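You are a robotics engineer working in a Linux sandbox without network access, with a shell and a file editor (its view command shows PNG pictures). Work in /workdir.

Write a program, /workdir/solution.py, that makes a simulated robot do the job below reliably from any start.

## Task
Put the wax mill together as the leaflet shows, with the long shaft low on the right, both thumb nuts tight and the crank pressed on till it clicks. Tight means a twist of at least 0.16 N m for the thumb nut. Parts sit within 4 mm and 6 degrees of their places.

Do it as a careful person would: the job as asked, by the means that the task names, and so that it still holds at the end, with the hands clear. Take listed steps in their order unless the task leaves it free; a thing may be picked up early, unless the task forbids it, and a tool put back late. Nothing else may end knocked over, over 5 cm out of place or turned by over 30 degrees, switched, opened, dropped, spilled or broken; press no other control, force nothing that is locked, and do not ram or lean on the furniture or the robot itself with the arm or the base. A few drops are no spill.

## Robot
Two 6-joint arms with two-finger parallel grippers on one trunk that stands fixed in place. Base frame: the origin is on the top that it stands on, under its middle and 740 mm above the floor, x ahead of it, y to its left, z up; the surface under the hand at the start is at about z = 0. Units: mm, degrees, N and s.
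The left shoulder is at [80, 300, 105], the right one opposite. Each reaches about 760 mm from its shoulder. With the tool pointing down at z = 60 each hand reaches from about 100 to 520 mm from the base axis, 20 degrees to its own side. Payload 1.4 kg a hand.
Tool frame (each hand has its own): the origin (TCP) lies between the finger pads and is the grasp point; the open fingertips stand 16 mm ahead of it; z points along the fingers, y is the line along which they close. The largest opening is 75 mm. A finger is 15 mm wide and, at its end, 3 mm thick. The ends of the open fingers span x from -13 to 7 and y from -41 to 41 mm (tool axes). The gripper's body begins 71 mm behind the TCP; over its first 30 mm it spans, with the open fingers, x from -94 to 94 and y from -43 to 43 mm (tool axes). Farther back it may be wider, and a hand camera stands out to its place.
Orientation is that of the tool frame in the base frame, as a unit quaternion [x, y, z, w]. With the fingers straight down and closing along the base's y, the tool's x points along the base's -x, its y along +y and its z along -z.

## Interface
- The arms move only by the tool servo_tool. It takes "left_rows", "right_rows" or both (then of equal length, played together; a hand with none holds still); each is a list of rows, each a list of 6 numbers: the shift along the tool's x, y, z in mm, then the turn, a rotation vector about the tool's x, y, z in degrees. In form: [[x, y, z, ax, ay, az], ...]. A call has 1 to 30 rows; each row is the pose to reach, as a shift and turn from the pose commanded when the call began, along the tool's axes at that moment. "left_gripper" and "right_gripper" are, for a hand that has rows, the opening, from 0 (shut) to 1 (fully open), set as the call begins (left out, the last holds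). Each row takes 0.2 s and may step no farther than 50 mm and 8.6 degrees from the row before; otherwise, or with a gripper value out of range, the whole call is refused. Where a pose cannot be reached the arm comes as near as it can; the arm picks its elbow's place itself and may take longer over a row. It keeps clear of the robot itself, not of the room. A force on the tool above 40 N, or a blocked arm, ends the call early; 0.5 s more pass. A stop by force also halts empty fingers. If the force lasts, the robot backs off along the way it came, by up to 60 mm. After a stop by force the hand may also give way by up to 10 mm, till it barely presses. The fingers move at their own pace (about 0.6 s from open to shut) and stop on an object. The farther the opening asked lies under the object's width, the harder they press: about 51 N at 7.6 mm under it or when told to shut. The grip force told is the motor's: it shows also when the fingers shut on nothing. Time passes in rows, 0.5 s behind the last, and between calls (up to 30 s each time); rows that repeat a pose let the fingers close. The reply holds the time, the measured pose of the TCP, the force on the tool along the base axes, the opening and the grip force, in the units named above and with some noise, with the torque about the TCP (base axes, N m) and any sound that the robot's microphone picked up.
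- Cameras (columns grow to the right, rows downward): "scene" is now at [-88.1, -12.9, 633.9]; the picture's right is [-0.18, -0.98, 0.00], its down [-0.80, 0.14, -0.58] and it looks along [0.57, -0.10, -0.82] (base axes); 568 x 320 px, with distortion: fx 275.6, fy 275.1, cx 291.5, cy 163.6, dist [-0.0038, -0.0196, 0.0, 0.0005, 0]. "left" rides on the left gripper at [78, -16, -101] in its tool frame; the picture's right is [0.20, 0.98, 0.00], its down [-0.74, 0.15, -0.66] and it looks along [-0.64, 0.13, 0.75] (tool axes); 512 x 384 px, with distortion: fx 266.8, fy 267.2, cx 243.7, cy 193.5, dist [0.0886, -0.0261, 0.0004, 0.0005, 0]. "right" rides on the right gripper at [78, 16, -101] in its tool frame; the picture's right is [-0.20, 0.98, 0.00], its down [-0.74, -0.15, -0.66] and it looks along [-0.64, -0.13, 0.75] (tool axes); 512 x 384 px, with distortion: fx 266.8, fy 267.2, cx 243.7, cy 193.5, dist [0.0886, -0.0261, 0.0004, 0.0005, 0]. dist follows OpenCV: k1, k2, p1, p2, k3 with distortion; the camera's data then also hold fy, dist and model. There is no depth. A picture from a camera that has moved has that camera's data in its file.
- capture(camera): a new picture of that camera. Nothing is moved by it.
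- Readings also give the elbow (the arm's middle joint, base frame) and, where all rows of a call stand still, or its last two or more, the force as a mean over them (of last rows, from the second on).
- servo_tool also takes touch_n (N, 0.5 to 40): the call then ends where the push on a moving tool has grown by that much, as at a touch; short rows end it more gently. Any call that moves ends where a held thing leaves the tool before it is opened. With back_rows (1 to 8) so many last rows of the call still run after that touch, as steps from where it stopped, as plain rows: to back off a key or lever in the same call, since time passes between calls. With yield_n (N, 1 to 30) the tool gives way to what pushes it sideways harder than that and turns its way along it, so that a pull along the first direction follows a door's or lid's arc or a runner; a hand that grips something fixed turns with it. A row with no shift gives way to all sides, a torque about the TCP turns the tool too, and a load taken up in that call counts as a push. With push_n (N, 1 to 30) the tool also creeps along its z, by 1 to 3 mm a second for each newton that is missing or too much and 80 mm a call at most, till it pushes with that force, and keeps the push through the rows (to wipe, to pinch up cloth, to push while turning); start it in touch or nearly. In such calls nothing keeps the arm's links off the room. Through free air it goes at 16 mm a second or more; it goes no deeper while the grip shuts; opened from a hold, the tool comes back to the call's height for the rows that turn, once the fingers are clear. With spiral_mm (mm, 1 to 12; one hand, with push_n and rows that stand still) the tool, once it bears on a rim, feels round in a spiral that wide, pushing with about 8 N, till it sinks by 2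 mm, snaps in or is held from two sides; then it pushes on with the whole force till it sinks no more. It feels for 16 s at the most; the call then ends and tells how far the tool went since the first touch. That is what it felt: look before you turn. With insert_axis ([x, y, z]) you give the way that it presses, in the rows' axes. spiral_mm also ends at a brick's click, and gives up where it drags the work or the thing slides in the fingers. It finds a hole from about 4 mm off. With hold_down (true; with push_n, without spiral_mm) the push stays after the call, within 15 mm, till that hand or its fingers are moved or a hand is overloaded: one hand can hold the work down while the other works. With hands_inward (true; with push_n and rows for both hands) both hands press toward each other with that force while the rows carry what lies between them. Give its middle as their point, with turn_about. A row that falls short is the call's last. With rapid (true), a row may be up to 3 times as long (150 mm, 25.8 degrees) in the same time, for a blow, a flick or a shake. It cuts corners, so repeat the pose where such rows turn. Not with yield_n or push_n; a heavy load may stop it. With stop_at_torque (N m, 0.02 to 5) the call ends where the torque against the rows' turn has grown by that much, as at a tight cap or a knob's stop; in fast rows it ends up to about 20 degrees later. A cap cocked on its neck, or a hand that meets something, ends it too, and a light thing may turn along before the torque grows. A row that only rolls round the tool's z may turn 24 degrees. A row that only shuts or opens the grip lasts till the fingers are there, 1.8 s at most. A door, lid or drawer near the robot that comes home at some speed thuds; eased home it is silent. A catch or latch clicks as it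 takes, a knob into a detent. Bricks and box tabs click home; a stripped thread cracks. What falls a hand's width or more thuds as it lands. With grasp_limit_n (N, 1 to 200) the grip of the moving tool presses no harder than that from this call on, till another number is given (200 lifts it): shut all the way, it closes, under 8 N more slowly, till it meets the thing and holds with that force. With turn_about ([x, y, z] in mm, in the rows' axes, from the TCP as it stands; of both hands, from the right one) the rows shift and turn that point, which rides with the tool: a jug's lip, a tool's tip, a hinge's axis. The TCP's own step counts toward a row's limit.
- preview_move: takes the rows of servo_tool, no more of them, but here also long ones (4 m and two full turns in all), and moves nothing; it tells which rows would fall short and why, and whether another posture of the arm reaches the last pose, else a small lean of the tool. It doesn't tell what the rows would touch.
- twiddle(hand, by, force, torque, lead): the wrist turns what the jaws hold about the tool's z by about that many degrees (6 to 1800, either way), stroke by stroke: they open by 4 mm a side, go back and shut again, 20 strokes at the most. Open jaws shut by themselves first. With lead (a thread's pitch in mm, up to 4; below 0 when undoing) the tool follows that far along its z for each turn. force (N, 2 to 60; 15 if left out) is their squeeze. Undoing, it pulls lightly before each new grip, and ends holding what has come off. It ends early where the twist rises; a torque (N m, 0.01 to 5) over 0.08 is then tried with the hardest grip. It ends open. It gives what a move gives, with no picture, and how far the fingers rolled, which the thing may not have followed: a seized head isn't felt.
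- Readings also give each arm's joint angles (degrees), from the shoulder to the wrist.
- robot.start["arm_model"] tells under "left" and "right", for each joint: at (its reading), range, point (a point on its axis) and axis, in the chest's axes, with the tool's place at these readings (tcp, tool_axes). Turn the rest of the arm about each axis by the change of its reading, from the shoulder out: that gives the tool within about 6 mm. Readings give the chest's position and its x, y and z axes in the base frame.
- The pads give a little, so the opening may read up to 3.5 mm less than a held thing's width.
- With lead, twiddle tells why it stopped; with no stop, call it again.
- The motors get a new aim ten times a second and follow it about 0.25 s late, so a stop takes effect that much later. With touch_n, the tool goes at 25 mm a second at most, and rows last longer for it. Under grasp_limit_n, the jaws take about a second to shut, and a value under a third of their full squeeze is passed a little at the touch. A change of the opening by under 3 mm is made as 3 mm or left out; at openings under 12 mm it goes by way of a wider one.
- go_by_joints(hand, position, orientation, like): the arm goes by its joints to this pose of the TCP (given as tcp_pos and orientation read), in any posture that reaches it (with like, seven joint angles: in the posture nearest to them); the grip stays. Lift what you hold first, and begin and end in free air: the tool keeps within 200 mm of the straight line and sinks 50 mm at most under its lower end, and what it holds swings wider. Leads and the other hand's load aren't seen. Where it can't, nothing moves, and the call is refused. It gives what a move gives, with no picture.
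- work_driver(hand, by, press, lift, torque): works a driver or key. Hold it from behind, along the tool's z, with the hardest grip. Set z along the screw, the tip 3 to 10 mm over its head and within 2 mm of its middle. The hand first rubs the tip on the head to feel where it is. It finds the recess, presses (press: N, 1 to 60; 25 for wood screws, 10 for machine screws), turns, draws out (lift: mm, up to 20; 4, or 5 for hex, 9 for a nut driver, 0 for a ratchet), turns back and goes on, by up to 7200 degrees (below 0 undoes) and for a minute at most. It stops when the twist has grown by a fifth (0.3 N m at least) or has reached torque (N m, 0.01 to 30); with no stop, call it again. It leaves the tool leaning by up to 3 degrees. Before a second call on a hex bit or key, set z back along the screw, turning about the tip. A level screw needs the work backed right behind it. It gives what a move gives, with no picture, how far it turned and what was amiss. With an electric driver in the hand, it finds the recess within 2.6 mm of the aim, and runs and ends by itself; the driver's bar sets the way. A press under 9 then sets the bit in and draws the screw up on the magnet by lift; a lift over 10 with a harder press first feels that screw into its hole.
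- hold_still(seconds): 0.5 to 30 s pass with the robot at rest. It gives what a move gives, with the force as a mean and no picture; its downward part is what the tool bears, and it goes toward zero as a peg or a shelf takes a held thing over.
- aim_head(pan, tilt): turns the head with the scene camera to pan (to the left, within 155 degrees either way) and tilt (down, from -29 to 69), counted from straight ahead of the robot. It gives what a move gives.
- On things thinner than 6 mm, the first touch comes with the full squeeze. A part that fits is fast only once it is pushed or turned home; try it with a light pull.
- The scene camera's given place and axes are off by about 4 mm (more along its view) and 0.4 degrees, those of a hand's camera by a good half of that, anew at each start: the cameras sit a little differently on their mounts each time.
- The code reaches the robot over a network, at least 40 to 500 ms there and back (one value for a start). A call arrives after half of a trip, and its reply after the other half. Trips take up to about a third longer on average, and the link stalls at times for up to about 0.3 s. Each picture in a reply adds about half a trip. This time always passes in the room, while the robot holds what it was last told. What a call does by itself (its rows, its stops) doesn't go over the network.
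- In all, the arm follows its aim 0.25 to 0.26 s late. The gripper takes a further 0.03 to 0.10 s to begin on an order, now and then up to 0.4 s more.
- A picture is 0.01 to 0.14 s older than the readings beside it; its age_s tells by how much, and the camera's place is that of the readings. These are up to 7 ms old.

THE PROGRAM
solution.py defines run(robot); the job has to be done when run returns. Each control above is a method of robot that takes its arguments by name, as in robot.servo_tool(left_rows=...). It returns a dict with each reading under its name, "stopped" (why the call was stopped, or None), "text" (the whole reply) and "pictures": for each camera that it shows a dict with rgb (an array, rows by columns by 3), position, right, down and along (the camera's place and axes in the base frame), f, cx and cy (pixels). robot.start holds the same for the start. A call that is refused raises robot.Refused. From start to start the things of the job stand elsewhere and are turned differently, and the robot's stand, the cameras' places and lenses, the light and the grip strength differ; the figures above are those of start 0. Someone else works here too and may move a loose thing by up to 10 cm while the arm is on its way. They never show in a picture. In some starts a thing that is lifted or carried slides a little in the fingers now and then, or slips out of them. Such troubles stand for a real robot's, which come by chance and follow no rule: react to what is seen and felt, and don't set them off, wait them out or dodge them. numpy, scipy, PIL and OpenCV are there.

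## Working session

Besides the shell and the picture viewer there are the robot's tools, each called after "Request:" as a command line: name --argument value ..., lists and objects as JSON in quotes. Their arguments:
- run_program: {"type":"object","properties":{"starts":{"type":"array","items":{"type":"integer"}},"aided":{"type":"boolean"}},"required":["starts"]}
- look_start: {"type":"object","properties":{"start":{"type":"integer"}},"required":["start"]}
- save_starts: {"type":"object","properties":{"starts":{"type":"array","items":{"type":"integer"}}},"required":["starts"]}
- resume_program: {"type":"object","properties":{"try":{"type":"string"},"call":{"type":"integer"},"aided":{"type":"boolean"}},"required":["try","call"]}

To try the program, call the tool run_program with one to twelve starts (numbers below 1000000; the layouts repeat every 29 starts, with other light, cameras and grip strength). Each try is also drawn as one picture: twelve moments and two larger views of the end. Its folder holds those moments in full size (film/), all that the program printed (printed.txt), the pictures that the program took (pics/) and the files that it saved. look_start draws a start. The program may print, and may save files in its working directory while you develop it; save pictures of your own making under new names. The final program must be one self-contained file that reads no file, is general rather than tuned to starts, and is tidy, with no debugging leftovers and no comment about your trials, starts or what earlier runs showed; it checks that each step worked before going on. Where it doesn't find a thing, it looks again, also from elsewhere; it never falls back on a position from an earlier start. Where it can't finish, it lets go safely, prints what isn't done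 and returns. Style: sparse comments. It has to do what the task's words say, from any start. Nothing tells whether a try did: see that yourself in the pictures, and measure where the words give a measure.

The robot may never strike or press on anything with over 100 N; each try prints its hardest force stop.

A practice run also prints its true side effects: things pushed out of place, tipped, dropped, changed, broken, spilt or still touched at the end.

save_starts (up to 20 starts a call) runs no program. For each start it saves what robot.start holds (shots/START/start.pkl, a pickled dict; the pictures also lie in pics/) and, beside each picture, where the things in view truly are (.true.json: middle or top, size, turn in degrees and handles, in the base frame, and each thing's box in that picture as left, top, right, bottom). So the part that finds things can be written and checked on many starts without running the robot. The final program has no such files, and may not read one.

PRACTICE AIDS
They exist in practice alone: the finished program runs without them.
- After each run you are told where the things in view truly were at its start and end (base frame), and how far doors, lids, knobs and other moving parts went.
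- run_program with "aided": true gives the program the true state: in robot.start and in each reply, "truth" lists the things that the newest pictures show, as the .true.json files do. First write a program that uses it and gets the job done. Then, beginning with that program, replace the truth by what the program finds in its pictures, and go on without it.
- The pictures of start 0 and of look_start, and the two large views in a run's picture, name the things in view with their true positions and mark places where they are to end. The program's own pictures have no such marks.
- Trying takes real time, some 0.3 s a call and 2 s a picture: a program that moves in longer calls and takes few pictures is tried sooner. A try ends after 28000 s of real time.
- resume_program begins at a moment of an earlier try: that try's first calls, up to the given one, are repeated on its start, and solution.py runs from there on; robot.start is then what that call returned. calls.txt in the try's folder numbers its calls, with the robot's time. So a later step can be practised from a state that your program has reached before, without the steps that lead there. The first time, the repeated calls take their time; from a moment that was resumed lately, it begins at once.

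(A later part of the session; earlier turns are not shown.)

```bash
cd /workdir; cat src/a_geom.py src/b_shape.py src/c_parts.py
```

```text
"""Assembles the wax mill with two arms, guided by model edges fitted to the camera pictures."""
import dataclasses
import functools
import itertools

import cv2
import numpy as np
from scipy import ndimage
from scipy.spatial import ConvexHull
from scipy.spatial.transform import Rotation

HANDS = ("left", "right")
EX, EY, EZ = np.eye(3)
inv, norm = np.linalg.inv, np.linalg.norm


# ---------------------------------------------------------------- geometry

def skew(v):
    return np.array([[0, -v[2], v[1]], [v[2], 0, -v[0]], [-v[1], v[0], 0.0]])


def rot(v):
    """Rotation matrix of a rotation vector in degrees."""
    v = np.radians(v)
    a = np.sqrt(v @ v)
    if a < 1e-12:
        return np.eye(3)
    k = skew(v / a)
    return np.eye(3) + np.sin(a) * k + (1 - np.cos(a)) * k @ k


def rotvec(R):
    return np.degrees(cv2.Rodrigues(np.ascontiguousarray(R[:3, :3]))[0].ravel())


def pose(p=(0, 0, 0), R=None):
    T = np.eye(4)
    T[:3, 3] = p
    if R is not None:
        T[:3, :3] = R
    return T


def flat(x, y, z=0.0, yaw=0.0):
    return pose((x, y, z), rot(EZ * yaw))


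def twist(d):
    return pose(d[:3], rot(np.asarray(d[3:], float)))


def untwist(T):
    return np.r_[T[:3, 3], rotvec(T)]


def apply(T, X):
    return np.asarray(X, float) @ T[:3, :3].T + T[:3, 3]


def shifted(T, v):
    return pose(v) @ T


def turned(T, v, about):
    R = rot(np.asarray(v, float))
    return pose(about - R @ about, R) @ T


def adjoint(T):
    """Carries a small motion (mm, degrees) given in frame T over to T's parent."""
    R = T[:3, :3]
    return np.block([[R, skew(T[:3, 3]) @ R * np.pi / 180], [np.zeros((3, 3)), R]])


def spread(sigmas, T=np.eye(4)):
    A = adjoint(T)
    return A @ np.diag(np.square(sigmas, dtype=float)) @ A.T


def yaw_of(T):
    return np.degrees(np.arctan2(T[1, 0], T[0, 0]))


def wrap(a, period=360.0):
    return (a + period / 2) % period - period / 2


def tool_axes(yaw, pitch=0.0, roll=0.0):
    """Fingers down, leaning by pitch toward the heading yaw, the camera trailing."""
    return rot(EZ * yaw) @ rot(-EY * pitch) @ rot(EX * roll) @ np.diag([-1.0, 1, -1])


def between(A, B, t):
    return pose(A[:3, 3] + t * (B[:3, 3] - A[:3, 3]), rot(t * rotvec(B @ inv(A))) @ A[:3, :3])
from a_geom import *


# ---------------------------------------------------------------- shapes

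def box(x, y, z):
    return np.array(list(itertools.product(x, y, z)), float)


def prism(outline, span, axis):
    """An outline in the two other axes, drawn out along one axis."""
    return np.array([np.insert(np.array(p, float), axis, s) for s in span for p in outline])


def lathe(profile, axis, at=(0, 0, 0), n=24):
    """Rings (radius, place on the axis) turned about an axis."""
    a = np.arange(n) * 2 * np.pi / n
    return np.vstack([prism(np.c_[r * np.cos(a), r * np.sin(a)], [s], axis) for r, s in profile]) + at


def mirrored(V, axis):
    return V * (1 - 2 * np.eye(3)[axis])


class Shape:
    """A union of convex pieces (material, corners), with drawn rings (material, corners, normal)."""

    def __init__(self, pieces, rings=()):
        self.pieces = pieces
        planes, first, material, group, edges, corners = [], [], [], [], [], []
        for name, V in pieces:
            hull = ConvexHull(V)
            eq = hull.equations
            same = np.abs((eq[:, None] - eq[None]) * [30, 30, 30, 1]).max(2) < 0.02
            keep, face = np.unique(same.argmax(1), return_inverse=True)
            n0, v0 = len(planes), len(corners)
            smooth = np.arange(len(keep))
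            for i, (tri, near) in enumerate(zip(hull.simplices, hull.neighbors)):
                for k, j in enumerate(near):
                    if face[i] < face[j]:
                        sharp = eq[i, :3] @ eq[j, :3] < 0.94
                        edges.append((*(np.delete(tri, k) + v0), face[i] + n0, face[j] + n0, sharp))
                        if not sharp:
                            smooth[smooth == smooth[face[j]]] = smooth[face[i]]
            first.append(n0)
            planes += list(eq[keep])
            group += list(smooth + n0)
            material += [name] * len(keep)
            corners += list(V)
        self.solid = len(planes)
        for name, V, n in rings:
            v0, f = len(corners), len(planes)
            edges += [(v0 + k, v0 + (k + 1) % len(V), f, f, 2) for k in range(len(V))]
            planes.append(np.r_[n, -np.dot(n, V[0])])
            material.append(name)
            corners += list(V)
        self.planes, self.first, self.group = np.array(planes), np.array(first), np.array(group)
        self.material, self.edges, self.corners = np.array(material), np.array(edges, int), np.array(corners)
        self.low, self.high = self.corners.min(0), self.corners.max(0)
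        self.spans = list(zip(first, first[1:] + [self.solid]))
        self.boxes = np.array([[V.min(0), V.max(0)] for _, V in pieces])

    def cast(self, origin, D):
        """Distance along each ray to the first face that it meets, and that face."""
        depth, face = np.full(len(D), np.inf), np.full(len(D), -1)
        D = np.where(np.abs(D) < 1e-9, 1e-9, D)
        for (a, b), bounds in zip(self.spans, self.boxes):
            t = (bounds - origin)[:, None] / D
            rays = np.flatnonzero(t.min(0).max(1) <= t.max(0).min(1))
            if not len(rays):
                continue
            P = self.planes[a:b]
            slope = D[rays] @ P[:, :3].T
            t = -(P[:, :3] @ origin + P[:, 3]) / np.where(slope == 0, 1e-12, slope)
            entry = np.where(slope < 0, t, -np.inf)
            t0 = entry.max(1)
            hit = (t0 < np.where(slope >= 0, t, np.inf).min(1)) & (t0 > 0) & (t0 < depth[rays])
            depth[rays[hit]], face[rays[hit]] = t0[hit], a + entry[hit].argmax(1)
        return depth, face

    def distance(self, X, within=40.0):
        """A lower bound of each point's distance from the shape, negative inside it."""
        d = np.full(len(X), within)
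        close = np.flatnonzero(((X > self.low - within) & (X < self.high + within)).all(1))
        if len(close):
            P = self.planes[:self.solid]
            faces = np.maximum.reduceat(P[:, :3] @ X[close].T + P[:, 3:], self.first)
            d[close] = np.minimum(faces.min(0), within)
        return d

    def skin(self, step):
        """Points spread over the surface."""
        X = []
        for _, V in self.pieces:
            for a, b, c in V[ConvexHull(V).simplices]:
                n = int(max(norm(b - a), norm(c - a), norm(c - b)) / step * 1.5) + 1
                X += [a + (b - a) * i / n + (c - a) * j / n for i in range(n + 1) for j in range(n + 1 - i)]
        X = np.array(X)
        X = X[np.argsort(-norm(X - X.mean(0), axis=1))]
        return X[np.unique(np.round(X / step), axis=0, return_index=True)[1]]
from b_shape import *


# ---------------------------------------------------------------- the parts, in the mill's axes (x away, y left)

CHEEK_Y, STUD_X, PIN_X = 71.0, 24.0, -67.0
BASE_TOP, SLOT_FOOT, BRACKET_TOP, CHEEK_TOP, STUD_TOP = 10.0, 80.0, 100.0, 163.0, 185.5
SHAFT_Z, BLOCK_Z, BRIDGE_Z, SHOULDER_Y = 88.0, 140.0, 170.0, -93.5


def ring(radius, axis, at):
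    return lathe([(radius, 0)], axis, at, 16)


def make_frame():
    prong = np.vstack([box((8.35, 40), (62, 80), (SLOT_FOOT, CHEEK_TOP - 4.4)), box((11.6, 37), (65, 77), [CHEEK_TOP])])
    side = [prism([(-52, BASE_TOP), (52, BASE_TOP), (40, SLOT_FOOT), (-40, SLOT_FOOT)], (62, 80), 1),
            prong, mirrored(prong, 0),
            prism([(-40, BRACKET_TOP), (-88, BRACKET_TOP), (-88, 93.2), (-40, 68.2)], (64, 78), 1)]
    rib = prism([(30.3, BASE_TOP), (33.5, BASE_TOP), (33.5, 13), (32, 13)], (-35, 35), 1)
    base = np.vstack([box((-59, 59), (-99, 99), (0, BASE_TOP - 1.5)), box((-57.5, 57.5), (-97.5, 97.5), [BASE_TOP])])
    pieces = [("green", V) for V in [base, rib, mirrored(rib, 0), *side, *(mirrored(V, 1) for V in side)]]
    for s in (1, -1):
        pieces += [("steel", lathe([(3.4, CHEEK_TOP), (3.4, STUD_TOP)], 2, (s * STUD_X, s * CHEEK_Y, 0))),
                   ("steel", lathe([(3, BRACKET_TOP), (3, 109.5), (1.2, 115.5)], 2, (PIN_X, s * CHEEK_Y, 0)))]
    return Shape(pieces)


def make_cradle():
    wall = [box((-70, 70), (63.6, 77.6), (3, 22))]
    wall += [box(x, (63.6, 77.6), (22, 36)) for x in ((-70, -54), (-36, 36), (54, 70))]
    return Shape([("wood", V) for V in [box((-69, 69), (-83.4, 83.4), (0, 3)), *wall, *(mirrored(V, 1) for V in wall)]])


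def make_roller(long):
    pieces = [[(21.3, -56), (22, -55.3), (22, 55.3), (21.3, 56)], [(8, 56), (8, 81)], [(8, -56), (8, -81 - 12.5 * long)]]
    if long:
        pieces.append([(6, -93.5), (6, -106.5), (4.2, -109.5)])
    return Shape([("steel", lathe(p, 1)) for p in pieces])


def make_trough():
    side, end = box((25.9, 29), (-58, 58), (0, 46)), box((-25.9, 25.9), (54.9, 58), (0, 46))
    floor = box((-25.9, 25.9), (-54.9, 54.9), (0, 4))
    return Shape([("copper", V) for V in (side, mirrored(side, 0), end, mirrored(end, 1), floor)])


def make_block():
    flange = box((-13, 13), (10, 13.5), (5.6, 30))
    core = np.vstack([box((-8.1, 8.1), (-10, 10), (3.5, 30)), box((-6.4, 6.4), (-10, 10), [0])])
    return Shape([("brass", V) for V in (flange, mirrored(flange, 1), core)])


def make_bridge():
    grip = np.vstack([box((-6.8, 6.8), (-29.4, 29.4), (7.8, 25.5)), box((-4.3, 4.3), (-26.9, 26.9), [28])])
    return Shape([("red", box((-35, 35), (-86, 86), (0, 7.8))), ("red", grip)],
                 [("red", ring(4.5, 2, (s * STUD_X, s * CHEEK_Y, 7.8)), EZ) for s in (1, -1)])


def make_board():
    return Shape([("brown", box((-24, 24), (-84, 84), (0, 12)))],
                 [("brown", ring(3.4, 2, (0, s * CHEEK_Y, 12)), EZ) for s in (1, -1)])


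def make_nut():
    return Shape([("iron", lathe([(14.7, 5), (14.7, 17)], 2)), ("iron", lathe([(8, 0), (8, 5)], 2))],
                 [("iron", ring(4, 2, (0, 0, 17)), EZ)])


def make_crank():
    """Its origin is the mouth of the socket; the arm lies along x."""
    grip = lathe([(9.7, -24.8), (13, -31), (13, -70), (10.1, -74.8)], 1, (57.7, 0, 0))
    return Shape([("iron", lathe([(13, -24), (13, 0)], 1)), ("iron", box((10, 65), (-24, -18), (-7.7, 7.7))),
                  ("wood", grip)], [("iron", ring(7.6, 1, (0, 0, 0)), EY)])


def make_fingers(opening):
    layers = [box((7, -3.5), (0, 2.2), [15]), box((7, -29), (1.4, 6.6), [-13]), box((7, -62), (3.2, 23), [-49]),
              box((7, -94), (3.6, 24), (-58, -69))]
    return [("finger", (np.vstack(pair) + EY * opening / 2) * [1, s, 1])
            for s in (1, -1) for pair in zip(layers, layers[1:])]


def plain(*pieces):
    return Shape([("robot", V) for V in pieces])


SHAPES = dict(frame=make_frame(), cradle=make_cradle(), trough=make_trough(), long=make_roller(True),
              short=make_roller(False), block=make_block(), bridge=make_bridge(), board=make_board(), nut=make_nut(),
              crank=make_crank(), leaflet=Shape([("paper", prism([(-96, 0), (42, 265), (96, 0)], (-210, 210), 1))]))
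IN_CRADLE = dict(long=pose((-45, 0, 30)), short=pose((45, 0, 30)))
SHAPES["rack"] = Shape(SHAPES["cradle"].pieces + [(name, apply(T, V)) for kind, T in IN_CRADLE.items()
                                                  for name, V in SHAPES[kind].pieces])
FINGERS = [Shape(make_fingers(0)[:3]), Shape(make_fingers(0)[3:])]
OPEN_FINGERS = Shape([make_fingers(75)[k] for k in (0, 1, 3, 4)])
PALM = plain(box((-94, 9), (-43, 43), (-100, -64)))
HAND = {hand: plain(PALM.corners, lathe([(30, -100), (30, -195)], 2, (-44, 0, 0), 8),
                    box((-16, 80), (s * 16 - 9, s * 16 + 9), (-131, -119)),
                    prism([(66, -108), (80, -96), (94, -108), (94, -126), (66, -126)], (s * 16 - 13, s * 16 + 13), 1))
        for hand, s in zip(HANDS, (-1, 1))}
LINKS = [plain(box((-36, 36), (-36, 36), (-30, 200)), box((-45, 45), (-54, 54), (190, 305))),
         plain(prism([(-35, -30), (35, -30), (33, 280), (-33, 280), (-85, 0)], (-38, 38), 1)),
         plain(box((-48, 48), (-36, 36), (0, 105)))]
ARM_FOOT = plain(box((-38, 38), (-102, 102), (0, 5)), lathe([(39, 0), (39, 60), (48, 75), (48, 140)], 2, n=12))
HEAD_POLE = plain(lathe([(58, 0), (58, 30)], 2, n=10), np.r_[box((-40, 40), (-40, 40), [30]), box((-190, -115), (-30, 30), [520])])


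def fingers(opening):
    return [(FINGERS[0], pose((0, opening / 2, 0))), (FINGERS[1], pose((0, -opening / 2, 0)))]
```

```bash
cd /workdir; cat src/d_vision.py src/e_arm.py
```

```text
from c_parts import *


# ---------------------------------------------------------------- pictures

# Bounds of log(red / green), log(blue / green) and log brightness, each against the table top's.
COLOURS = dict(green=[(-3, -0.15), (-0.7, 0.45), (-3.5, 0.4)],
               copper=[(0.35, 3), (-3, -0.3), (-3.5, 0.4)],
               brass=[(0.1, 0.75), (-3, -0.5), (-3, 0.4)],
               red=[(0.55, 3), (-0.4, 0.6), (-3, 0.4)],
               brown=[(0.13, 0.6), (-0.45, 0.2), (-3, -0.6)],
               iron=[(-0.3, 0.12), (-0.1, 0.6), (-4, -0.75)],
               paper=[(-0.25, 0.1), (0.04, 0.5), (-0.7, 0.8)],
               steel=[(-0.3, 0.08), (0.04, 0.6), (-1.2, 1)],
               wood=[(0.02, 0.35), (-0.8, -0.1), (-1.0, 0.5)])
SOFTNESS = np.array([0.03, 0.04, 0.1], np.float32)
SURE_COLOURS = ("green", "copper", "brass", "red", "brown", "iron")


def likeness(tint, material):
    low, high = np.array(COLOURS[material], np.float32).T
    room = (np.minimum(tint - low, high - tint) / SOFTNESS).min(-1)
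    return 0.5 + 0.5 * np.tanh(room / 2)


class View:
    """One picture with its lens; poses given to it are in the camera's frame."""

    def __init__(self, picture):
        self.rgb = np.asarray(picture["rgb"], np.float32)
        self.size = np.array(self.rgb.shape[1::-1])
        self.f = np.array([picture["f"], picture.get("fy", picture["f"])])
        self.centre = np.array([picture["cx"], picture["cy"]])
        self.dist = np.array(picture.get("dist", np.zeros(5)), float)
        axes = np.c_[picture["right"], picture["down"], picture["along"]]
        self.pose = pose(picture["position"], Rotation.from_matrix(axes).as_matrix())
        self.tone = cv2.GaussianBlur(np.sqrt(self.rgb + 6) * 16, (0, 0), 0.6)
        mix = np.array([[1, -1, 0], [0, -1, 1], [1 / 3, 1 / 3, 1 / 3]], np.float32)
        self.tint = cv2.transform(np.log(cv2.GaussianBlur(self.rgb, (0, 0), 0.7) + 3), mix)

    def project(self, X):
        xy = X[..., :2] / np.maximum(X[..., 2:], 1.0)
        r = np.minimum((xy ** 2).sum(-1, keepdims=True), 2.2)
        k1, k2, p1, p2, k3 = self.dist
        cross = 2 * xy[..., :1] * xy[..., 1:]
        xy = xy * (1 + r * (k1 + r * (k2 + r * k3))) + cross * [p1, p2] + (r + 2 * xy ** 2) * [p2, p1]
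        return xy * self.f + self.centre

    def rays(self, uv):
        K = np.array([[self.f[0], 0, self.centre[0]], [0, self.f[1], self.centre[1]], [0, 0, 1]])
        xy = cv2.undistortPoints(np.asarray(uv, float).reshape(-1, 1, 2), K, self.dist)[:, 0]
        return np.c_[xy, np.ones(len(xy))]

    def inside(self, uv, margin=0):
        return ((uv >= margin) & (uv <= self.size - 1 - margin)).all(-1)

    def may_show(self, shape, T):
        X = apply(T, box(*zip(shape.low, shape.high)))
        slack = X[:, 2:] * (self.size / 2 + 40) / self.f
        return not ((X[:, :2] > slack).all(0) | (X[:, :2] < -slack).all(0)).any() and X[:, 2].max() > 0

    def mask(self, bodies, materials=()):
        """Zero where none of the bodies is; else one, or the number of the listed material."""
        M = np.zeros(self.rgb.shape[:2], np.uint8)
        for shape, T in bodies:
            X = apply(T, shape.corners)
            uv, first = np.int32(np.round(np.clip(self.project(X), -2000, 2000) * 8)), 0
            for name, V in shape.pieces:
                own = slice(first, first + len(V))
                first += len(V)
                if X[own, 2].min() > 5 and (name in materials or not materials):
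                    value = materials.index(name) + 1 if materials else 1
                    cv2.fillConvexPoly(M, cv2.convexHull(uv[own]), value, shift=3)
        return M

    @staticmethod
    def cast(bodies, D):
        """Depth, surface number, material and plane of what each ray meets first."""
        depth, surface = np.full(len(D), np.inf), np.full(len(D), -1)
        material, plane = np.full(len(D), "", "U8"), np.zeros((len(D), 4))
        for k, (shape, T) in enumerate(bodies):
            t, face = shape.cast(inv(T)[:3, 3], D @ T[:3, :3])
            hit = t < depth
            face = face[hit]
            depth[hit], surface[hit] = t[hit], shape.group[face] + 1000 * k
            material[hit], plane[hit] = shape.material[face], shape.planes[face] @ inv(T)
        return depth, surface, material, plane

    def outline(self, shape, T, others=(), step=4.0, skip=()):
        """Points on the shape's visible edges, with the materials on both sides of each."""
        i, j, f, g, sharp = shape.edges.T
        front = shape.planes @ inv(T)[:, 3] > 0
        C = apply(T, shape.corners)
        use = (front[f] != front[g]) | (front[f] & (sharp > 0))
        use = np.flatnonzero(use & (np.minimum(C[i, 2], C[j, 2]) > 10) & ~np.isin(shape.material[f], skip))
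        length = np.minimum(norm(self.project(C[i[use]]) - self.project(C[j[use]]), axis=1), 600)
        count = np.diff(np.r_[0, np.floor(np.cumsum(length) / step)]).astype(int)
        edge = np.repeat(use, count)
        t = np.concatenate([(np.arange(n) + 0.5) / max(n, 1) for n in count] + [[]])[:, None]
        X = C[i[edge]] * (1 - t) + C[j[edge]] * t
        uv = self.project(X)
        n = (self.project(X + 0.01 * (C[j[edge]] - C[i[edge]])) - uv)[:, ::-1] * [1, -1]
        n /= norm(n, axis=1, keepdims=True) + 1e-12
        ok = self.inside(uv, 4)
        edge, t, X, uv, n = edge[ok], t[ok], X[ok], uv[ok], n[ok]
        if not len(X):
            return None
        D = X / X[:, 2:]
        side = np.c_[n / self.f, np.zeros(len(n))]
        rays = np.vstack([D + s * side for s in (0, -0.4, 0.4, -2.2, 2.2)])
        depth, surface, material, plane = (a.reshape(5, len(X), *a.shape[1:])
                                           for a in self.cast([(shape, T), *others], rays))
        ring = sharp[edge] == 2
        own = (surface[1:3] >= 0) & (surface[1:3] < 1000)
        crease = (plane[1, :, :3] * plane[2, :, :3]).sum(1) < 0.95
        differ = crease | (np.abs(plane[1, :, 3] - plane[2, :, 3]) > 8) | (material[1] != material[2])
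        ok = (depth[0] > X[:, 2] - 0.7) & own.any(0) & (differ | ring)
        ok &= (depth[1:3].min(0) > X[:, 2] - 6) & (np.abs(depth[1:3] - X[:, 2]).min(0) < 8)
        ok &= (material[1] == material[3]) & (material[2] == material[4])
        lone = (surface[1] == surface[3]) & (surface[2] == surface[4])
        ok &= lone | (material[1] != material[2])
        if ok.sum() < 6:
            return None
        return dict(X=apply(inv(T), X[ok]), uv=uv[ok], n=n[ok], sides=material[1:3, ok], edge=edge[ok], t=t[ok],
                    weight=np.where(lone[ok], 1.0, 0.4))

    def sample(self, image, uv):
        uv = uv.astype(np.float32)
        return cv2.remap(image, uv[..., 0], uv[..., 1], cv2.INTER_LINEAR, borderMode=cv2.BORDER_REPLICATE)

    def peaks(self, e, reach, count=6):
        """The places across each edge point that look most like that edge, and how much they do."""
        s = np.arange(-2 * reach - 5, 2 * reach + 6) / 2
        line = e["uv"][:, None] + s[:, None] * e["n"][:, None]
        along = e["n"][:, None, ::-1] * [1, -1]
        tone = sum(self.sample(self.tone, line + k * along) for k in (-1.2, 0, 1.2)) / 3
        step = tone[:, 5:-3] - tone[:, 3:-5]
        grey = step.mean(2, keepdims=True)
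        S = np.sqrt(grey[..., 0] ** 2 + 2 * ((step - grey) ** 2).sum(2))
        worth = S ** 2 / (S ** 2 + 20)
        tint = self.sample(self.tint, line)
        for material in SURE_COLOURS:
            rows = np.flatnonzero((e["sides"] == material).any(0))
            if len(rows):
                p = likeness(tint[rows], material)
                a, b = (e["sides"][k, rows, None] == material for k in (0, 1))
                before, after = p[:, :-8], p[:, 8:]
                fits = np.where(a, before, 1 - 0.75 * before) * np.where(b, after, 1 - 0.75 * after)
                worth[rows] *= 0.1 + 0.9 * fits
        a, b, c = S[:, :-2], S[:, 1:-1], S[:, 2:]
        worth = np.where((b >= a) & (b > c) & self.inside(line[:, 5:-5], 1), worth[:, 1:-1], 0)
        place = s[5:-5] + np.clip(0.25 * (a - c) / np.minimum(a - 2 * b + c, -1e-6), -0.25, 0.25)
        best = np.argsort(-worth * (1 + 0.002 * b), 1)[:, :count]
        return np.take_along_axis(place, best, 1), np.take_along_axis(worth, best, 1)

    def slopes(self, e, T):
        """Pixels that each edge point moves across its edge for a small motion of the shape."""
        X = apply(T, e["X"])
        g = np.stack([((self.project(X + 0.01 * a) - self.project(X)) * e["n"]).sum(1) for a in T[:3, :3].T], 1) * 100
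        return np.c_[g, np.cross(e["X"], g) * np.pi / 180]

    def fit(self, shape, T, cov, others=()):
        """Moves a shape, whose pose is known within cov, onto its edges.

        Returns the motion, its covariance, the share of the edges that was met and their length in pixels."""
        firm, d, doubt = inv(cov), np.zeros(6), cov
        extent = np.ptp(np.clip(self.project(apply(T, shape.corners)), 0, self.size), axis=0).sum()
        step = float(np.clip(extent / 70, 1.5, 6))
        for turn in range(4):
            now = T @ twist(d)
            e = self.outline(shape, now, others, step)
            if e is None:
                return np.zeros(6), cov, 0.0, 0.0
            J = self.slopes(e, now)
            sigma = np.sqrt(((J @ doubt) * J).sum(1)).max()
            reach = int(np.clip(2.6 * sigma + 3, 4, 60))
            place, worth = self.peaks(e, reach, min(reach // 2 + 2, 9))
            weight = e["weight"] * min(step / 4, 40 / e["weight"].sum())
            moves = np.zeros((1, 6))
            if sigma > 1.5:
                moves = np.random.default_rng(turn).multivariate_normal(np.zeros(6), doubt * 1.3, 3000)
                moves[:300] *= 0.3
                s = np.arange(-reach, reach + 1)
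                blur = np.clip(sigma / 5, 1.2, 3.5)
                table = (worth[..., None] * np.exp(-0.5 * ((s - place[..., None]) / blur) ** 2)).max(1)
                index = np.clip(np.rint(moves @ J.T).astype(int) + reach, 0, 2 * reach)
                score = table[np.arange(len(J)), index] @ weight - 0.2 * (((d + moves) @ firm) * (d + moves)).sum(1)
                moves = moves[np.argsort(-score)[:24]]
            for width in np.geomspace(np.clip(sigma / 3, 1.2, 4), 0.7, 9):
                miss = place - (moves @ J.T)[..., None]
                near = worth * np.exp(-0.5 * (miss / width) ** 2)
                share = near / (near.sum(2, keepdims=True) + 0.2) * (weight / width ** 2)[:, None]
                H = (J.T * share.sum(2)[:, None]) @ J + firm
                pull = (share * miss).sum(2) @ J - (d + moves) @ firm
                moves = moves + np.linalg.solve(H, pull[..., None])[..., 0]
            met = (worth * np.exp(-0.5 * (place - (moves @ J.T)[..., None]) ** 2 / 1.2)).max(2)
            best = np.argmax(met @ weight - 0.2 * (((d + moves) @ firm) * (d + moves)).sum(1))
            d = untwist(twist(d) @ twist(moves[best]))
            doubt = 2 * inv(H[best]) + 0.01 * cov
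            if turn and np.abs(J @ moves[best]).max() < 1:
                break
        return d, inv(H[best]), met[best] @ weight / weight.sum(), len(J) * step
from d_vision import *


# ---------------------------------------------------------------- arm geometry

UPPER_ARM, FOREARM, ELBOW_BEND, WRIST_LINK = 264.0, 252.3, 13.76, 74.1
SHOULDER = np.array([20.0, 105.0])
TCP_OFFSET = np.array([44.2, 0, 166.2])
JOINT_LOW, JOINT_HIGH = np.array([[-146, -88, 2, -88, -88, -118], [146, 118, 175, 88, 88, 118]])


def spins(axis, angles):
    """Poses turned about one of the axes by each of the angles."""
    a = np.radians(angles)
    i, j = (axis + 1) % 3, (axis + 2) % 3
    T = np.tile(np.eye(4), np.shape(a) + (1, 1))
    T[..., i, i] = T[..., j, j] = np.cos(a)
    T[..., j, i], T[..., i, j] = np.sin(a), -np.sin(a)
    return T


def forward(base, q):
    """The poses of upper arm, forearm, wrist and tool."""
    tilt = np.cumsum(q[..., 1:4], -1) - [0, ELBOW_BEND, 0]
    links = spins(2, q[..., :1]) @ spins(1, tilt)
    tool = links[..., 2, :, :] @ spins(0, q[..., 4]) @ spins(2, q[..., 5])
    pan = np.radians(q[..., 0])
    at = np.stack([base[0] + SHOULDER[0] * np.cos(pan), base[1] + SHOULDER[0] * np.sin(pan), SHOULDER[1] + 0 * pan], -1)
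    for k, length in enumerate((UPPER_ARM, FOREARM, WRIST_LINK)):
        links[..., k, :3, 3] = at
        at = at + length * links[..., k, :3, 2]
    tool[..., :3, 3] = at + tool[..., :3, :3] @ TCP_OFFSET
    return tool, links


def backward(base, T):
    """Joint angles of tool poses, and the room in degrees that is left to the nearest limit."""
    x, y, z = np.moveaxis(T[..., :3, 3] - T[..., :3, :3] @ TCP_OFFSET - [*base, 0], -1, 0)
    pan = np.arctan2(y, x)
    c, s = np.cos(pan)[..., None], np.sin(pan)[..., None]
    out, across = c * T[..., 0, :3] + s * T[..., 1, :3], c * T[..., 1, :3] - s * T[..., 0, :3]
    tilt = np.arctan2(out[..., 2], T[..., 2, 2]) % (2 * np.pi)
    radius = np.hypot(x, y)
    r, z = radius - WRIST_LINK * np.sin(tilt) - SHOULDER[0], z - WRIST_LINK * np.cos(tilt) - SHOULDER[1]
    cosine = (r * r + z * z - UPPER_ARM ** 2 - FOREARM ** 2) / (2 * UPPER_ARM * FOREARM)
    bend = np.arccos(np.clip(cosine, -1, 1))
    lift = np.arctan2(r, z) - np.arctan2(FOREARM * np.sin(bend), UPPER_ARM + FOREARM * np.cos(bend))
    q = np.degrees(np.stack([pan, lift, bend, tilt - lift - bend, -np.arcsin(np.clip(across[..., 2], -1, 1)),
                             np.arctan2(across[..., 0], across[..., 1])], -1))
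    q += np.array([0, 0, ELBOW_BEND, -ELBOW_BEND, 0, 0])
    room = np.minimum(q - JOINT_LOW, JOINT_HIGH - q).min(-1)
    unusual = np.minimum(np.minimum(np.degrees(bend) - 20, (radius - 60) / 3), 76 - np.abs(q[..., 4]))
    return q, np.minimum(room, unusual)
```

```bash
cd /workdir; cat src/f_world.py src/g_motion.py
```

```text
from e_arm import *


# ---------------------------------------------------------------- what is known of arms and things

# Errors of an arm: six joint offsets, the give of three joints, what is left at the tool, the camera's mount.
OFFSETS, GIVE, REST, MOUNT = slice(0, 6), slice(6, 9), slice(9, 15), slice(15, 21)
REST_SIGMA = np.array([0.7, 0.7, 0.7, 0.2, 0.2, 0.2])
ARM_SIGMA = np.r_[[1.6] * 6, [0.2] * 3, REST_SIGMA, [2.0] * 3, [0.3] * 3]
HEAD_SIGMA = np.r_[[0] * 15, 3, 3, 6, [0.4] * 3]
MASS = dict(long=0.3, short=0.3, trough=0.1, bridge=0.1, board=0.05, crank=0.1)


class Thing:
    """Its pose is in the base frame or, while it is held, in that tool's frame."""

    def __init__(self, kind, T):
        self.kind, self.shape, self.T = kind, SHAPES[kind], T
        self.hand, self.fitted = None, False


class Arm:
    def __init__(self, hand, start):
        self.hand, self.side = hand, 1 if hand == "left" else -1
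        self.base = (np.array(start["arm_model"][hand]["point"][0]) + start["chest position"])[:2]
        self.errors, self.load = np.zeros(21), None
        self.errors[GIVE] = 0.3
        self.take_readings(start)
        self.aim = self.read
        self.mount = inv(self.read) @ View(start["pictures"][hand]).pose

    def take_readings(self, reply):
        R = Rotation.from_quat(reply[self.hand + "_orientation"]).as_matrix()
        self.read, self.opening = pose(reply[self.hand + "_tcp_pos"], R), reply[self.hand + "_opening"]
        self.force, self.torque = (np.array(reply[self.hand + k]) for k in ("_force", "_wrist_torque"))

    def offsets(self, q, errors):
        """True less read joint angles; the pitch joints give under the weight that they carry."""
        tool, links = forward(self.base, q)
        out = np.array([*rot(EZ * q[0])[:2, 0], 0])
        r = np.r_[links[:, :3, 3] @ out, apply(tool, [(-44.2, 0, -166.2), (-44, 0, -100), (0, 0, 0)]) @ out]
        at = np.r_[(r[:3] + r[1:4]) / 2, r[3:]]
        mass = np.array([1.2, 1.0, 0.4, 0.4, 0.7, MASS.get(self.load.kind, 0) if self.load else 0])
        torque = [mass[k:] @ (at[k:] - r[k]) * 9.81e-3 for k in range(3)]
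        return errors[OFFSETS] + np.r_[0, errors[GIVE] * torque, 0, 0]

    def true(self, read=None, errors=None):
        errors = self.errors if errors is None else errors
        q = backward(self.base, self.read if read is None else read)[0]
        return forward(self.base, q + self.offsets(q, errors))[0] @ twist(errors[REST])

    def as_read(self, T):
        q = backward(self.base, T @ inv(twist(self.errors[REST])))[0]
        return forward(self.base, q - self.offsets(q - self.offsets(q, self.errors), self.errors))[0]

    def camera(self, given, errors):
        return self.true(given @ inv(self.mount), errors) @ self.mount @ twist(errors[MOUNT])

    def joints(self):
        return backward(self.base, self.true())[0]

    def bodies(self):
        tool, links = forward(self.base, self.joints())
        hand = [(HAND[self.hand], tool)] + [(shape, tool @ T) for shape, T in fingers(self.opening)]
        return hand + list(zip(LINKS, links))


class Head:
    hand = "scene"

    def __init__(self):
        self.errors = np.zeros(21)

    @staticmethod
    def camera(given, errors):
        return given @ twist(errors[MOUNT])


class World:
    """A Kalman filter over the errors of arms and cameras and the poses of the things."""

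    def __init__(self, start):
        self.arms, self.head = [Arm(hand, start) for hand in HANDS], Head()
        self.things, self.slots, self.cov, self.white = [], {}, np.zeros((0, 0)), {}
        for arm in self.arms:
            self.assume(arm, np.diag(ARM_SIGMA ** 2))
        self.assume(self.head, np.diag(HEAD_SIGMA ** 2))
        self.fixtures = [(ARM_FOOT, flat(*arm.base)) for arm in self.arms] + [(HEAD_POLE, np.eye(4))]

    def assume(self, key, cov):
        if key not in self.slots:
            self.slots[key] = np.arange(len(cov)) + len(self.cov)
            self.cov = np.pad(self.cov, (0, len(cov)))
        i = self.slots[key]
        self.cov[i] = self.cov[:, i] = 0
        self.cov[np.ix_(i, i)] = cov

    def loosen(self, key, cov, part=slice(None)):
        i = self.slots[key][part]
        self.cov[np.ix_(i, i)] += cov

    def travelled(self, arm, way):
        keep, i = np.exp(-way / 200), self.slots[arm][REST]
        arm.errors[REST] *= keep
        self.cov[i] *= keep
        self.cov[:, i] *= keep
        self.loosen(arm, np.diag(REST_SIGMA ** 2) * (1 - keep ** 2), REST)

    def lay(self, thing, T, shift, turn):
        """Takes the thing to lie on the table, within so many mm and degrees."""
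        thing.T, thing.hand = T, None
        self.assume(thing, spread([shift, shift, 0.1, 0.1, 0.1, turn], pose(R=T[:3, :3].T)))
        if thing not in self.things:
            self.things.append(thing)

    def of_kind(self, *kinds):
        return [t for t in self.things if t.kind in kinds]

    @staticmethod
    def place(thing):
        return thing.T if thing.hand is None else thing.hand.true() @ thing.T

    def shot(self, eye, picture):
        """A picture, with its colours set against the table's."""
        view = View(picture)
        view.eye = eye
        uv = np.stack(np.meshgrid(*(np.arange(3, n, 6) for n in view.size)), -1).reshape(-1, 2)
        X = self.on_table(view, uv)
        bare = (X[:, 0] > -100) & (X[:, 0] < 700) & (np.abs(X[:, 1]) < 600)
        bare &= view.mask(self.in_view(view))[uv[:, 1], uv[:, 0]] == 0
        tint = view.tint[uv[bare, 1], uv[bare, 0]]
        if len(tint) > 400:
            self.white[eye] = np.median(tint[tint[:, 2] > np.percentile(tint[:, 2], 30)], 0)
        view.tint -= self.white.get(eye, 0)
        return view

    @staticmethod
    def on_table(view, uv, height=0.0):
        C = view.eye.camera(view.pose, view.eye.errors)
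        D = view.rays(uv) @ C[:3, :3].T
        return C[:3, 3] + D * (height - C[2, 3]) / np.minimum(D[:, 2:], -1e-3)

    def seen_from(self, view, thing, errors):
        eye = view.eye
        if thing.hand is eye:
            return inv(eye.mount @ twist(errors[MOUNT])) @ thing.T
        return inv(eye.camera(view.pose, errors)) @ self.place(thing)

    def in_view(self, view, but=None):
        """Everything that may hide something, in the camera's frame."""
        eye = view.eye
        bodies = [(t.shape, self.seen_from(view, t, eye.errors)) for t in self.things if t is not but]
        C = inv(eye.camera(view.pose, eye.errors))
        robot = self.fixtures + [body for arm in self.arms if arm is not eye for body in arm.bodies()]
        bodies += [(shape, C @ T) for shape, T in robot]
        if eye is not self.head:
            C = inv(eye.mount @ twist(eye.errors[MOUNT]))
            bodies += [(shape, C @ T) for shape, T in fingers(eye.opening) + [(PALM, np.eye(4))]]
        return [(shape, T) for shape, T in bodies if view.may_show(shape, T)]

    def match(self, view, thing, others=None):
        """Fits a thing to a picture without taking the result over."""
        eye = view.eye
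        T = self.seen_from(view, thing, eye.errors)
        G = np.zeros((6, len(self.cov)))
        for k, i in enumerate(self.slots[eye]):
            if self.cov[i, i] > 0:
                G[:, i] = untwist(inv(T) @ self.seen_from(view, thing, eye.errors + 0.02 * np.eye(21)[k])) * 50
        G[:, self.slots[thing]] = np.eye(6)
        before = G @ self.cov @ G.T + np.diag([0.2, 0.2, 0.2, 0.05, 0.05, 0.05]) ** 2
        others = self.in_view(view, thing) if others is None else others
        d, after, share, length = view.fit(thing.shape, T, before, others)
        return dict(G=G, before=before, after=after, d=d, share=share, length=length)

    def accept(self, m):
        gain = self.cov @ m["G"].T @ inv(m["before"])
        self.cov -= gain @ (m["before"] - m["after"]) @ gain.T
        change = gain @ m["d"]
        for key, i in self.slots.items():
            if isinstance(key, Thing):
                key.T = key.T @ twist(change[i])
            else:
                key.errors += change[i]

    def observe(self, view, thing, least=0.45):
        """Takes over what the picture shows of a thing; tells whether it was there."""
        m = self.match(view, thing)
        if m["share"] > least:
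            self.accept(m)
        return m["share"] > least
from f_world import *


# ---------------------------------------------------------------- moving the arms

class Trouble(Exception):
    """A step did not go as it should."""


@functools.cache
def skin(shape, step):
    return shape.skin(step)


def hand_points(arm, opening, fine=True):
    """Points on the hand, each with the room that it needs beyond that of the fingertips."""
    tips = np.vstack([apply(T, skin(shape, 6 if fine else 18)) for shape, T in fingers(opening)])
    body = skin(HAND[arm.hand], 12 if fine else 24)
    return np.r_[tips, body], np.r_[np.clip(-tips[:, 2] / 30, 0, 1.5), np.full(len(body), 2.0)]


def clearance(arm, q, points, bodies, within=25.0):
    """The least distance of hand and forearm from the table and the bodies, for each posture."""
    tool, links = forward(arm.base, q)
    parts = [(tool, points[0]), (links[:, 1], skin(LINKS[1], 35)), (links[:, 2], skin(LINKS[2], 30))]
    X = np.concatenate([P @ T[:, :3, :3].swapaxes(1, 2) + T[:, None, :3, 3] for T, P in parts], 1)
    d = np.minimum(X[..., 2], within)
    for shape, T in bodies:
        corners = apply(T, shape.corners)
        near = ((X > corners.min(0) - within) & (X < corners.max(0) + within)).all(-1)
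        if near.any():
            d[near] = np.minimum(d[near], shape.distance(apply(inv(T), X[near]), within))
    n = len(points[0])
    own = (X[:, :n:4] - links[:, None, 0, :3, 3]) @ links[:, 0, :3, :3]
    own = LINKS[0].distance(own.reshape(-1, 3), within + 10).reshape(len(q), -1).min(1) - 10
    return np.minimum(np.minimum((d[:, :n] - points[1]).min(1), d[:, n:].min(1) - 3), own)


def lines(poses, step, turn=7.0):
    """The poses after the first, joined by straight steps."""
    way = []
    for A, B in zip(poses, poses[1:]):
        n = int(max(norm(B[:3, 3] - A[:3, 3]) / step, norm(rotvec(B @ inv(A))) / turn) - 1e-6) + 1
        way += [between(A, B, k / n) for k in range(1, n + 1)]
    return way


def joint_lines(stops, step):
    return np.vstack([stops[:1]] + [np.linspace(a, b, int(norm((b - a) * JOINT_WORTH) / step) + 2)[1:]
                                    for a, b in zip(stops, stops[1:])])


JOINT_WORTH = np.array([7.0, 7, 6, 4.5, 4.5, 3.5])


class Mover(World):
    def __init__(self, robot):
        super().__init__(robot.start)
        self.robot, self.random = robot, np.random.default_rng(0)

    def call(self, control, **arguments):
        try:
            reply = getattr(self.robot, control)(**arguments)
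        except self.robot.Refused as refusal:
            raise Trouble(str(refusal))
        for arm in self.arms:
            before = arm.read
            arm.take_readings(reply)
            self.travelled(arm, norm(untwist(inv(before) @ arm.read) * [1, 1, 1, 4, 4, 4]))
        return reply

    def look(self, eye):
        return self.shot(eye, self.robot.capture(camera=eye.hand)["pictures"][eye.hand])

    def obstacles(self, arm, but=()):
        things = [(t.shape, self.place(t)) for t in self.things if t.hand is not arm and t not in but]
        return things + self.fixtures + [body for other in self.arms if other is not arm for body in other.bodies()]

    def play(self, arm, poses, opening=None, pressing=False, **options):
        """Runs the tool through true poses and returns the last reply.

        Unless the tool is pressing, its command counts as reached, so that the arm's droop is made up for."""
        if not pressing:
            arm.aim = arm.read
        if opening is not None:
            options[arm.hand + "_gripper"] = float(np.clip(opening / 75, 0, 1))
        aims = lines([arm.aim] + [arm.as_read(T) for T in poses], 48, 8.4)
        for k in range(0, len(aims), 30):
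            rows = [untwist(inv(arm.aim) @ T).tolist() for T in aims[k:k + 30]]
            reply = self.call("servo_tool", **{arm.hand + "_rows": rows}, **options)
            arm.aim = aims[k:k + 30][-1]
            if reply["stopped"] or "out of reach" in reply["text"]:
                arm.aim = arm.read
                reply["stopped"] = reply["stopped"] or "out of reach"
                break
        return reply

    def run_free(self, arm, poses, **options):
        reply = self.play(arm, poses, **options)
        if reply["stopped"]:
            raise Trouble(f"the {arm.hand} arm was stopped: {reply['stopped']}")

    def straight(self, arm, *stops, step=20.0, **options):
        self.run_free(arm, lines([arm.true(), *stops], step), **options)

    def settle(self, arm, T, within=0.7, tries=3):
        for _ in range(tries):
            if norm(untwist(inv(T) @ arm.true()) * [1, 1, 1, 1.3, 1.3, 1.3]) < within:
                break
            self.straight(arm, T)

    def route(self, arm, goal, opening):
        """Postures on a short, free way; what is held stays low."""
        start, bodies = arm.joints(), self.obstacles(arm)
        X, room = hand_points(arm, opening, False)
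        if arm.load:
            held = apply(arm.load.T, skin(arm.load.shape, 16))
            X, room = np.r_[X, held], np.r_[room, np.zeros(len(held))]
        ends = np.array([start, goal])
        tight = clearance(arm, ends, (X, room), bodies)

        def free(q, margin):
            away = norm((q[:, None] - ends) * JOINT_WORTH, axis=2)
            return clearance(arm, q, (X, room), bodies) > np.minimum((tight - 1.5 + away / 12).min(1), margin)

        for margin, wide in ((18, 0.5), (18, 1), (12, 1.6), (6, 1.2)):
            n = 200
            size = self.random.uniform(0.1, 1, (n, 1, 1)) * wide
            sway = self.random.normal(size=(n, 2, 6)) * [22, 16, 16, 22, 18, 22] + [0, -28, -8, 22, 0, 0]
            along = np.sort(self.random.uniform(-0.2, 1.2, (n, 2, 1)), 1).clip(0, 1)
            via = np.clip(start + along * (goal - start) + size * sway, JOINT_LOW + 4, JOINT_HIGH - 4)
            via[::2, 1] = via[::2, 0]
            via[0] = start
            stops = np.concatenate([np.tile(start, (n, 1, 1)), via, np.tile(goal, (n, 1, 1))], 1)
            tool = forward(arm.base, via)[0]
            cost = norm(np.diff(stops, axis=1) * JOINT_WORTH, axis=2).sum(1) + tool[..., 2, 3].max(1) * bool(arm.load)
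            usable = backward(arm.base, tool)[1].min(1) > 2
            usable[0] = True
            for k in np.argsort(cost):
                if usable[k] and free(via[k], margin).all():
                    q = joint_lines(stops[k], 12)
                    if free(q[::5], margin).all() and free(q, margin).all():
                        return stops[k]
        raise Trouble(f"no free way for the {arm.hand} arm")

    def travel(self, arm, T, opening=None, then=()):
        goal, room = backward(arm.base, T)
        if room < 0:
            raise Trouble("a pose is out of reach")
        q = joint_lines(self.route(arm, goal, max(arm.opening, opening or 0)), 3)
        tool = forward(arm.base, q)[0]
        turn = np.degrees(norm(np.diff(tool[:, :3, :3], axis=0), axis=(1, 2)) / np.sqrt(2))
        pace = np.max([norm(np.diff(tool[:, :3, 3], axis=0), axis=1) / (32 if arm.load else 42), turn / 7.6,
                       np.abs(np.diff(q, axis=0)).max(1) / 10], 0)
        done = np.r_[0, np.cumsum(pace + 1e-6)]
        marks = np.r_[0.35, np.linspace(1, done[-1] - 0.9, int(done[-1])), done[-1] - 0.3] if done[-1] > 3 else []
        q = np.array([np.interp([*marks, done[-1]], done, joint) for joint in q.T]).T
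        self.run_free(arm, [*forward(arm.base, q)[0], *then], opening=opening)

    def grip(self, arm, opening, **options):
        return self.play(arm, [arm.true(arm.aim)], opening, pressing=True, **options)
```

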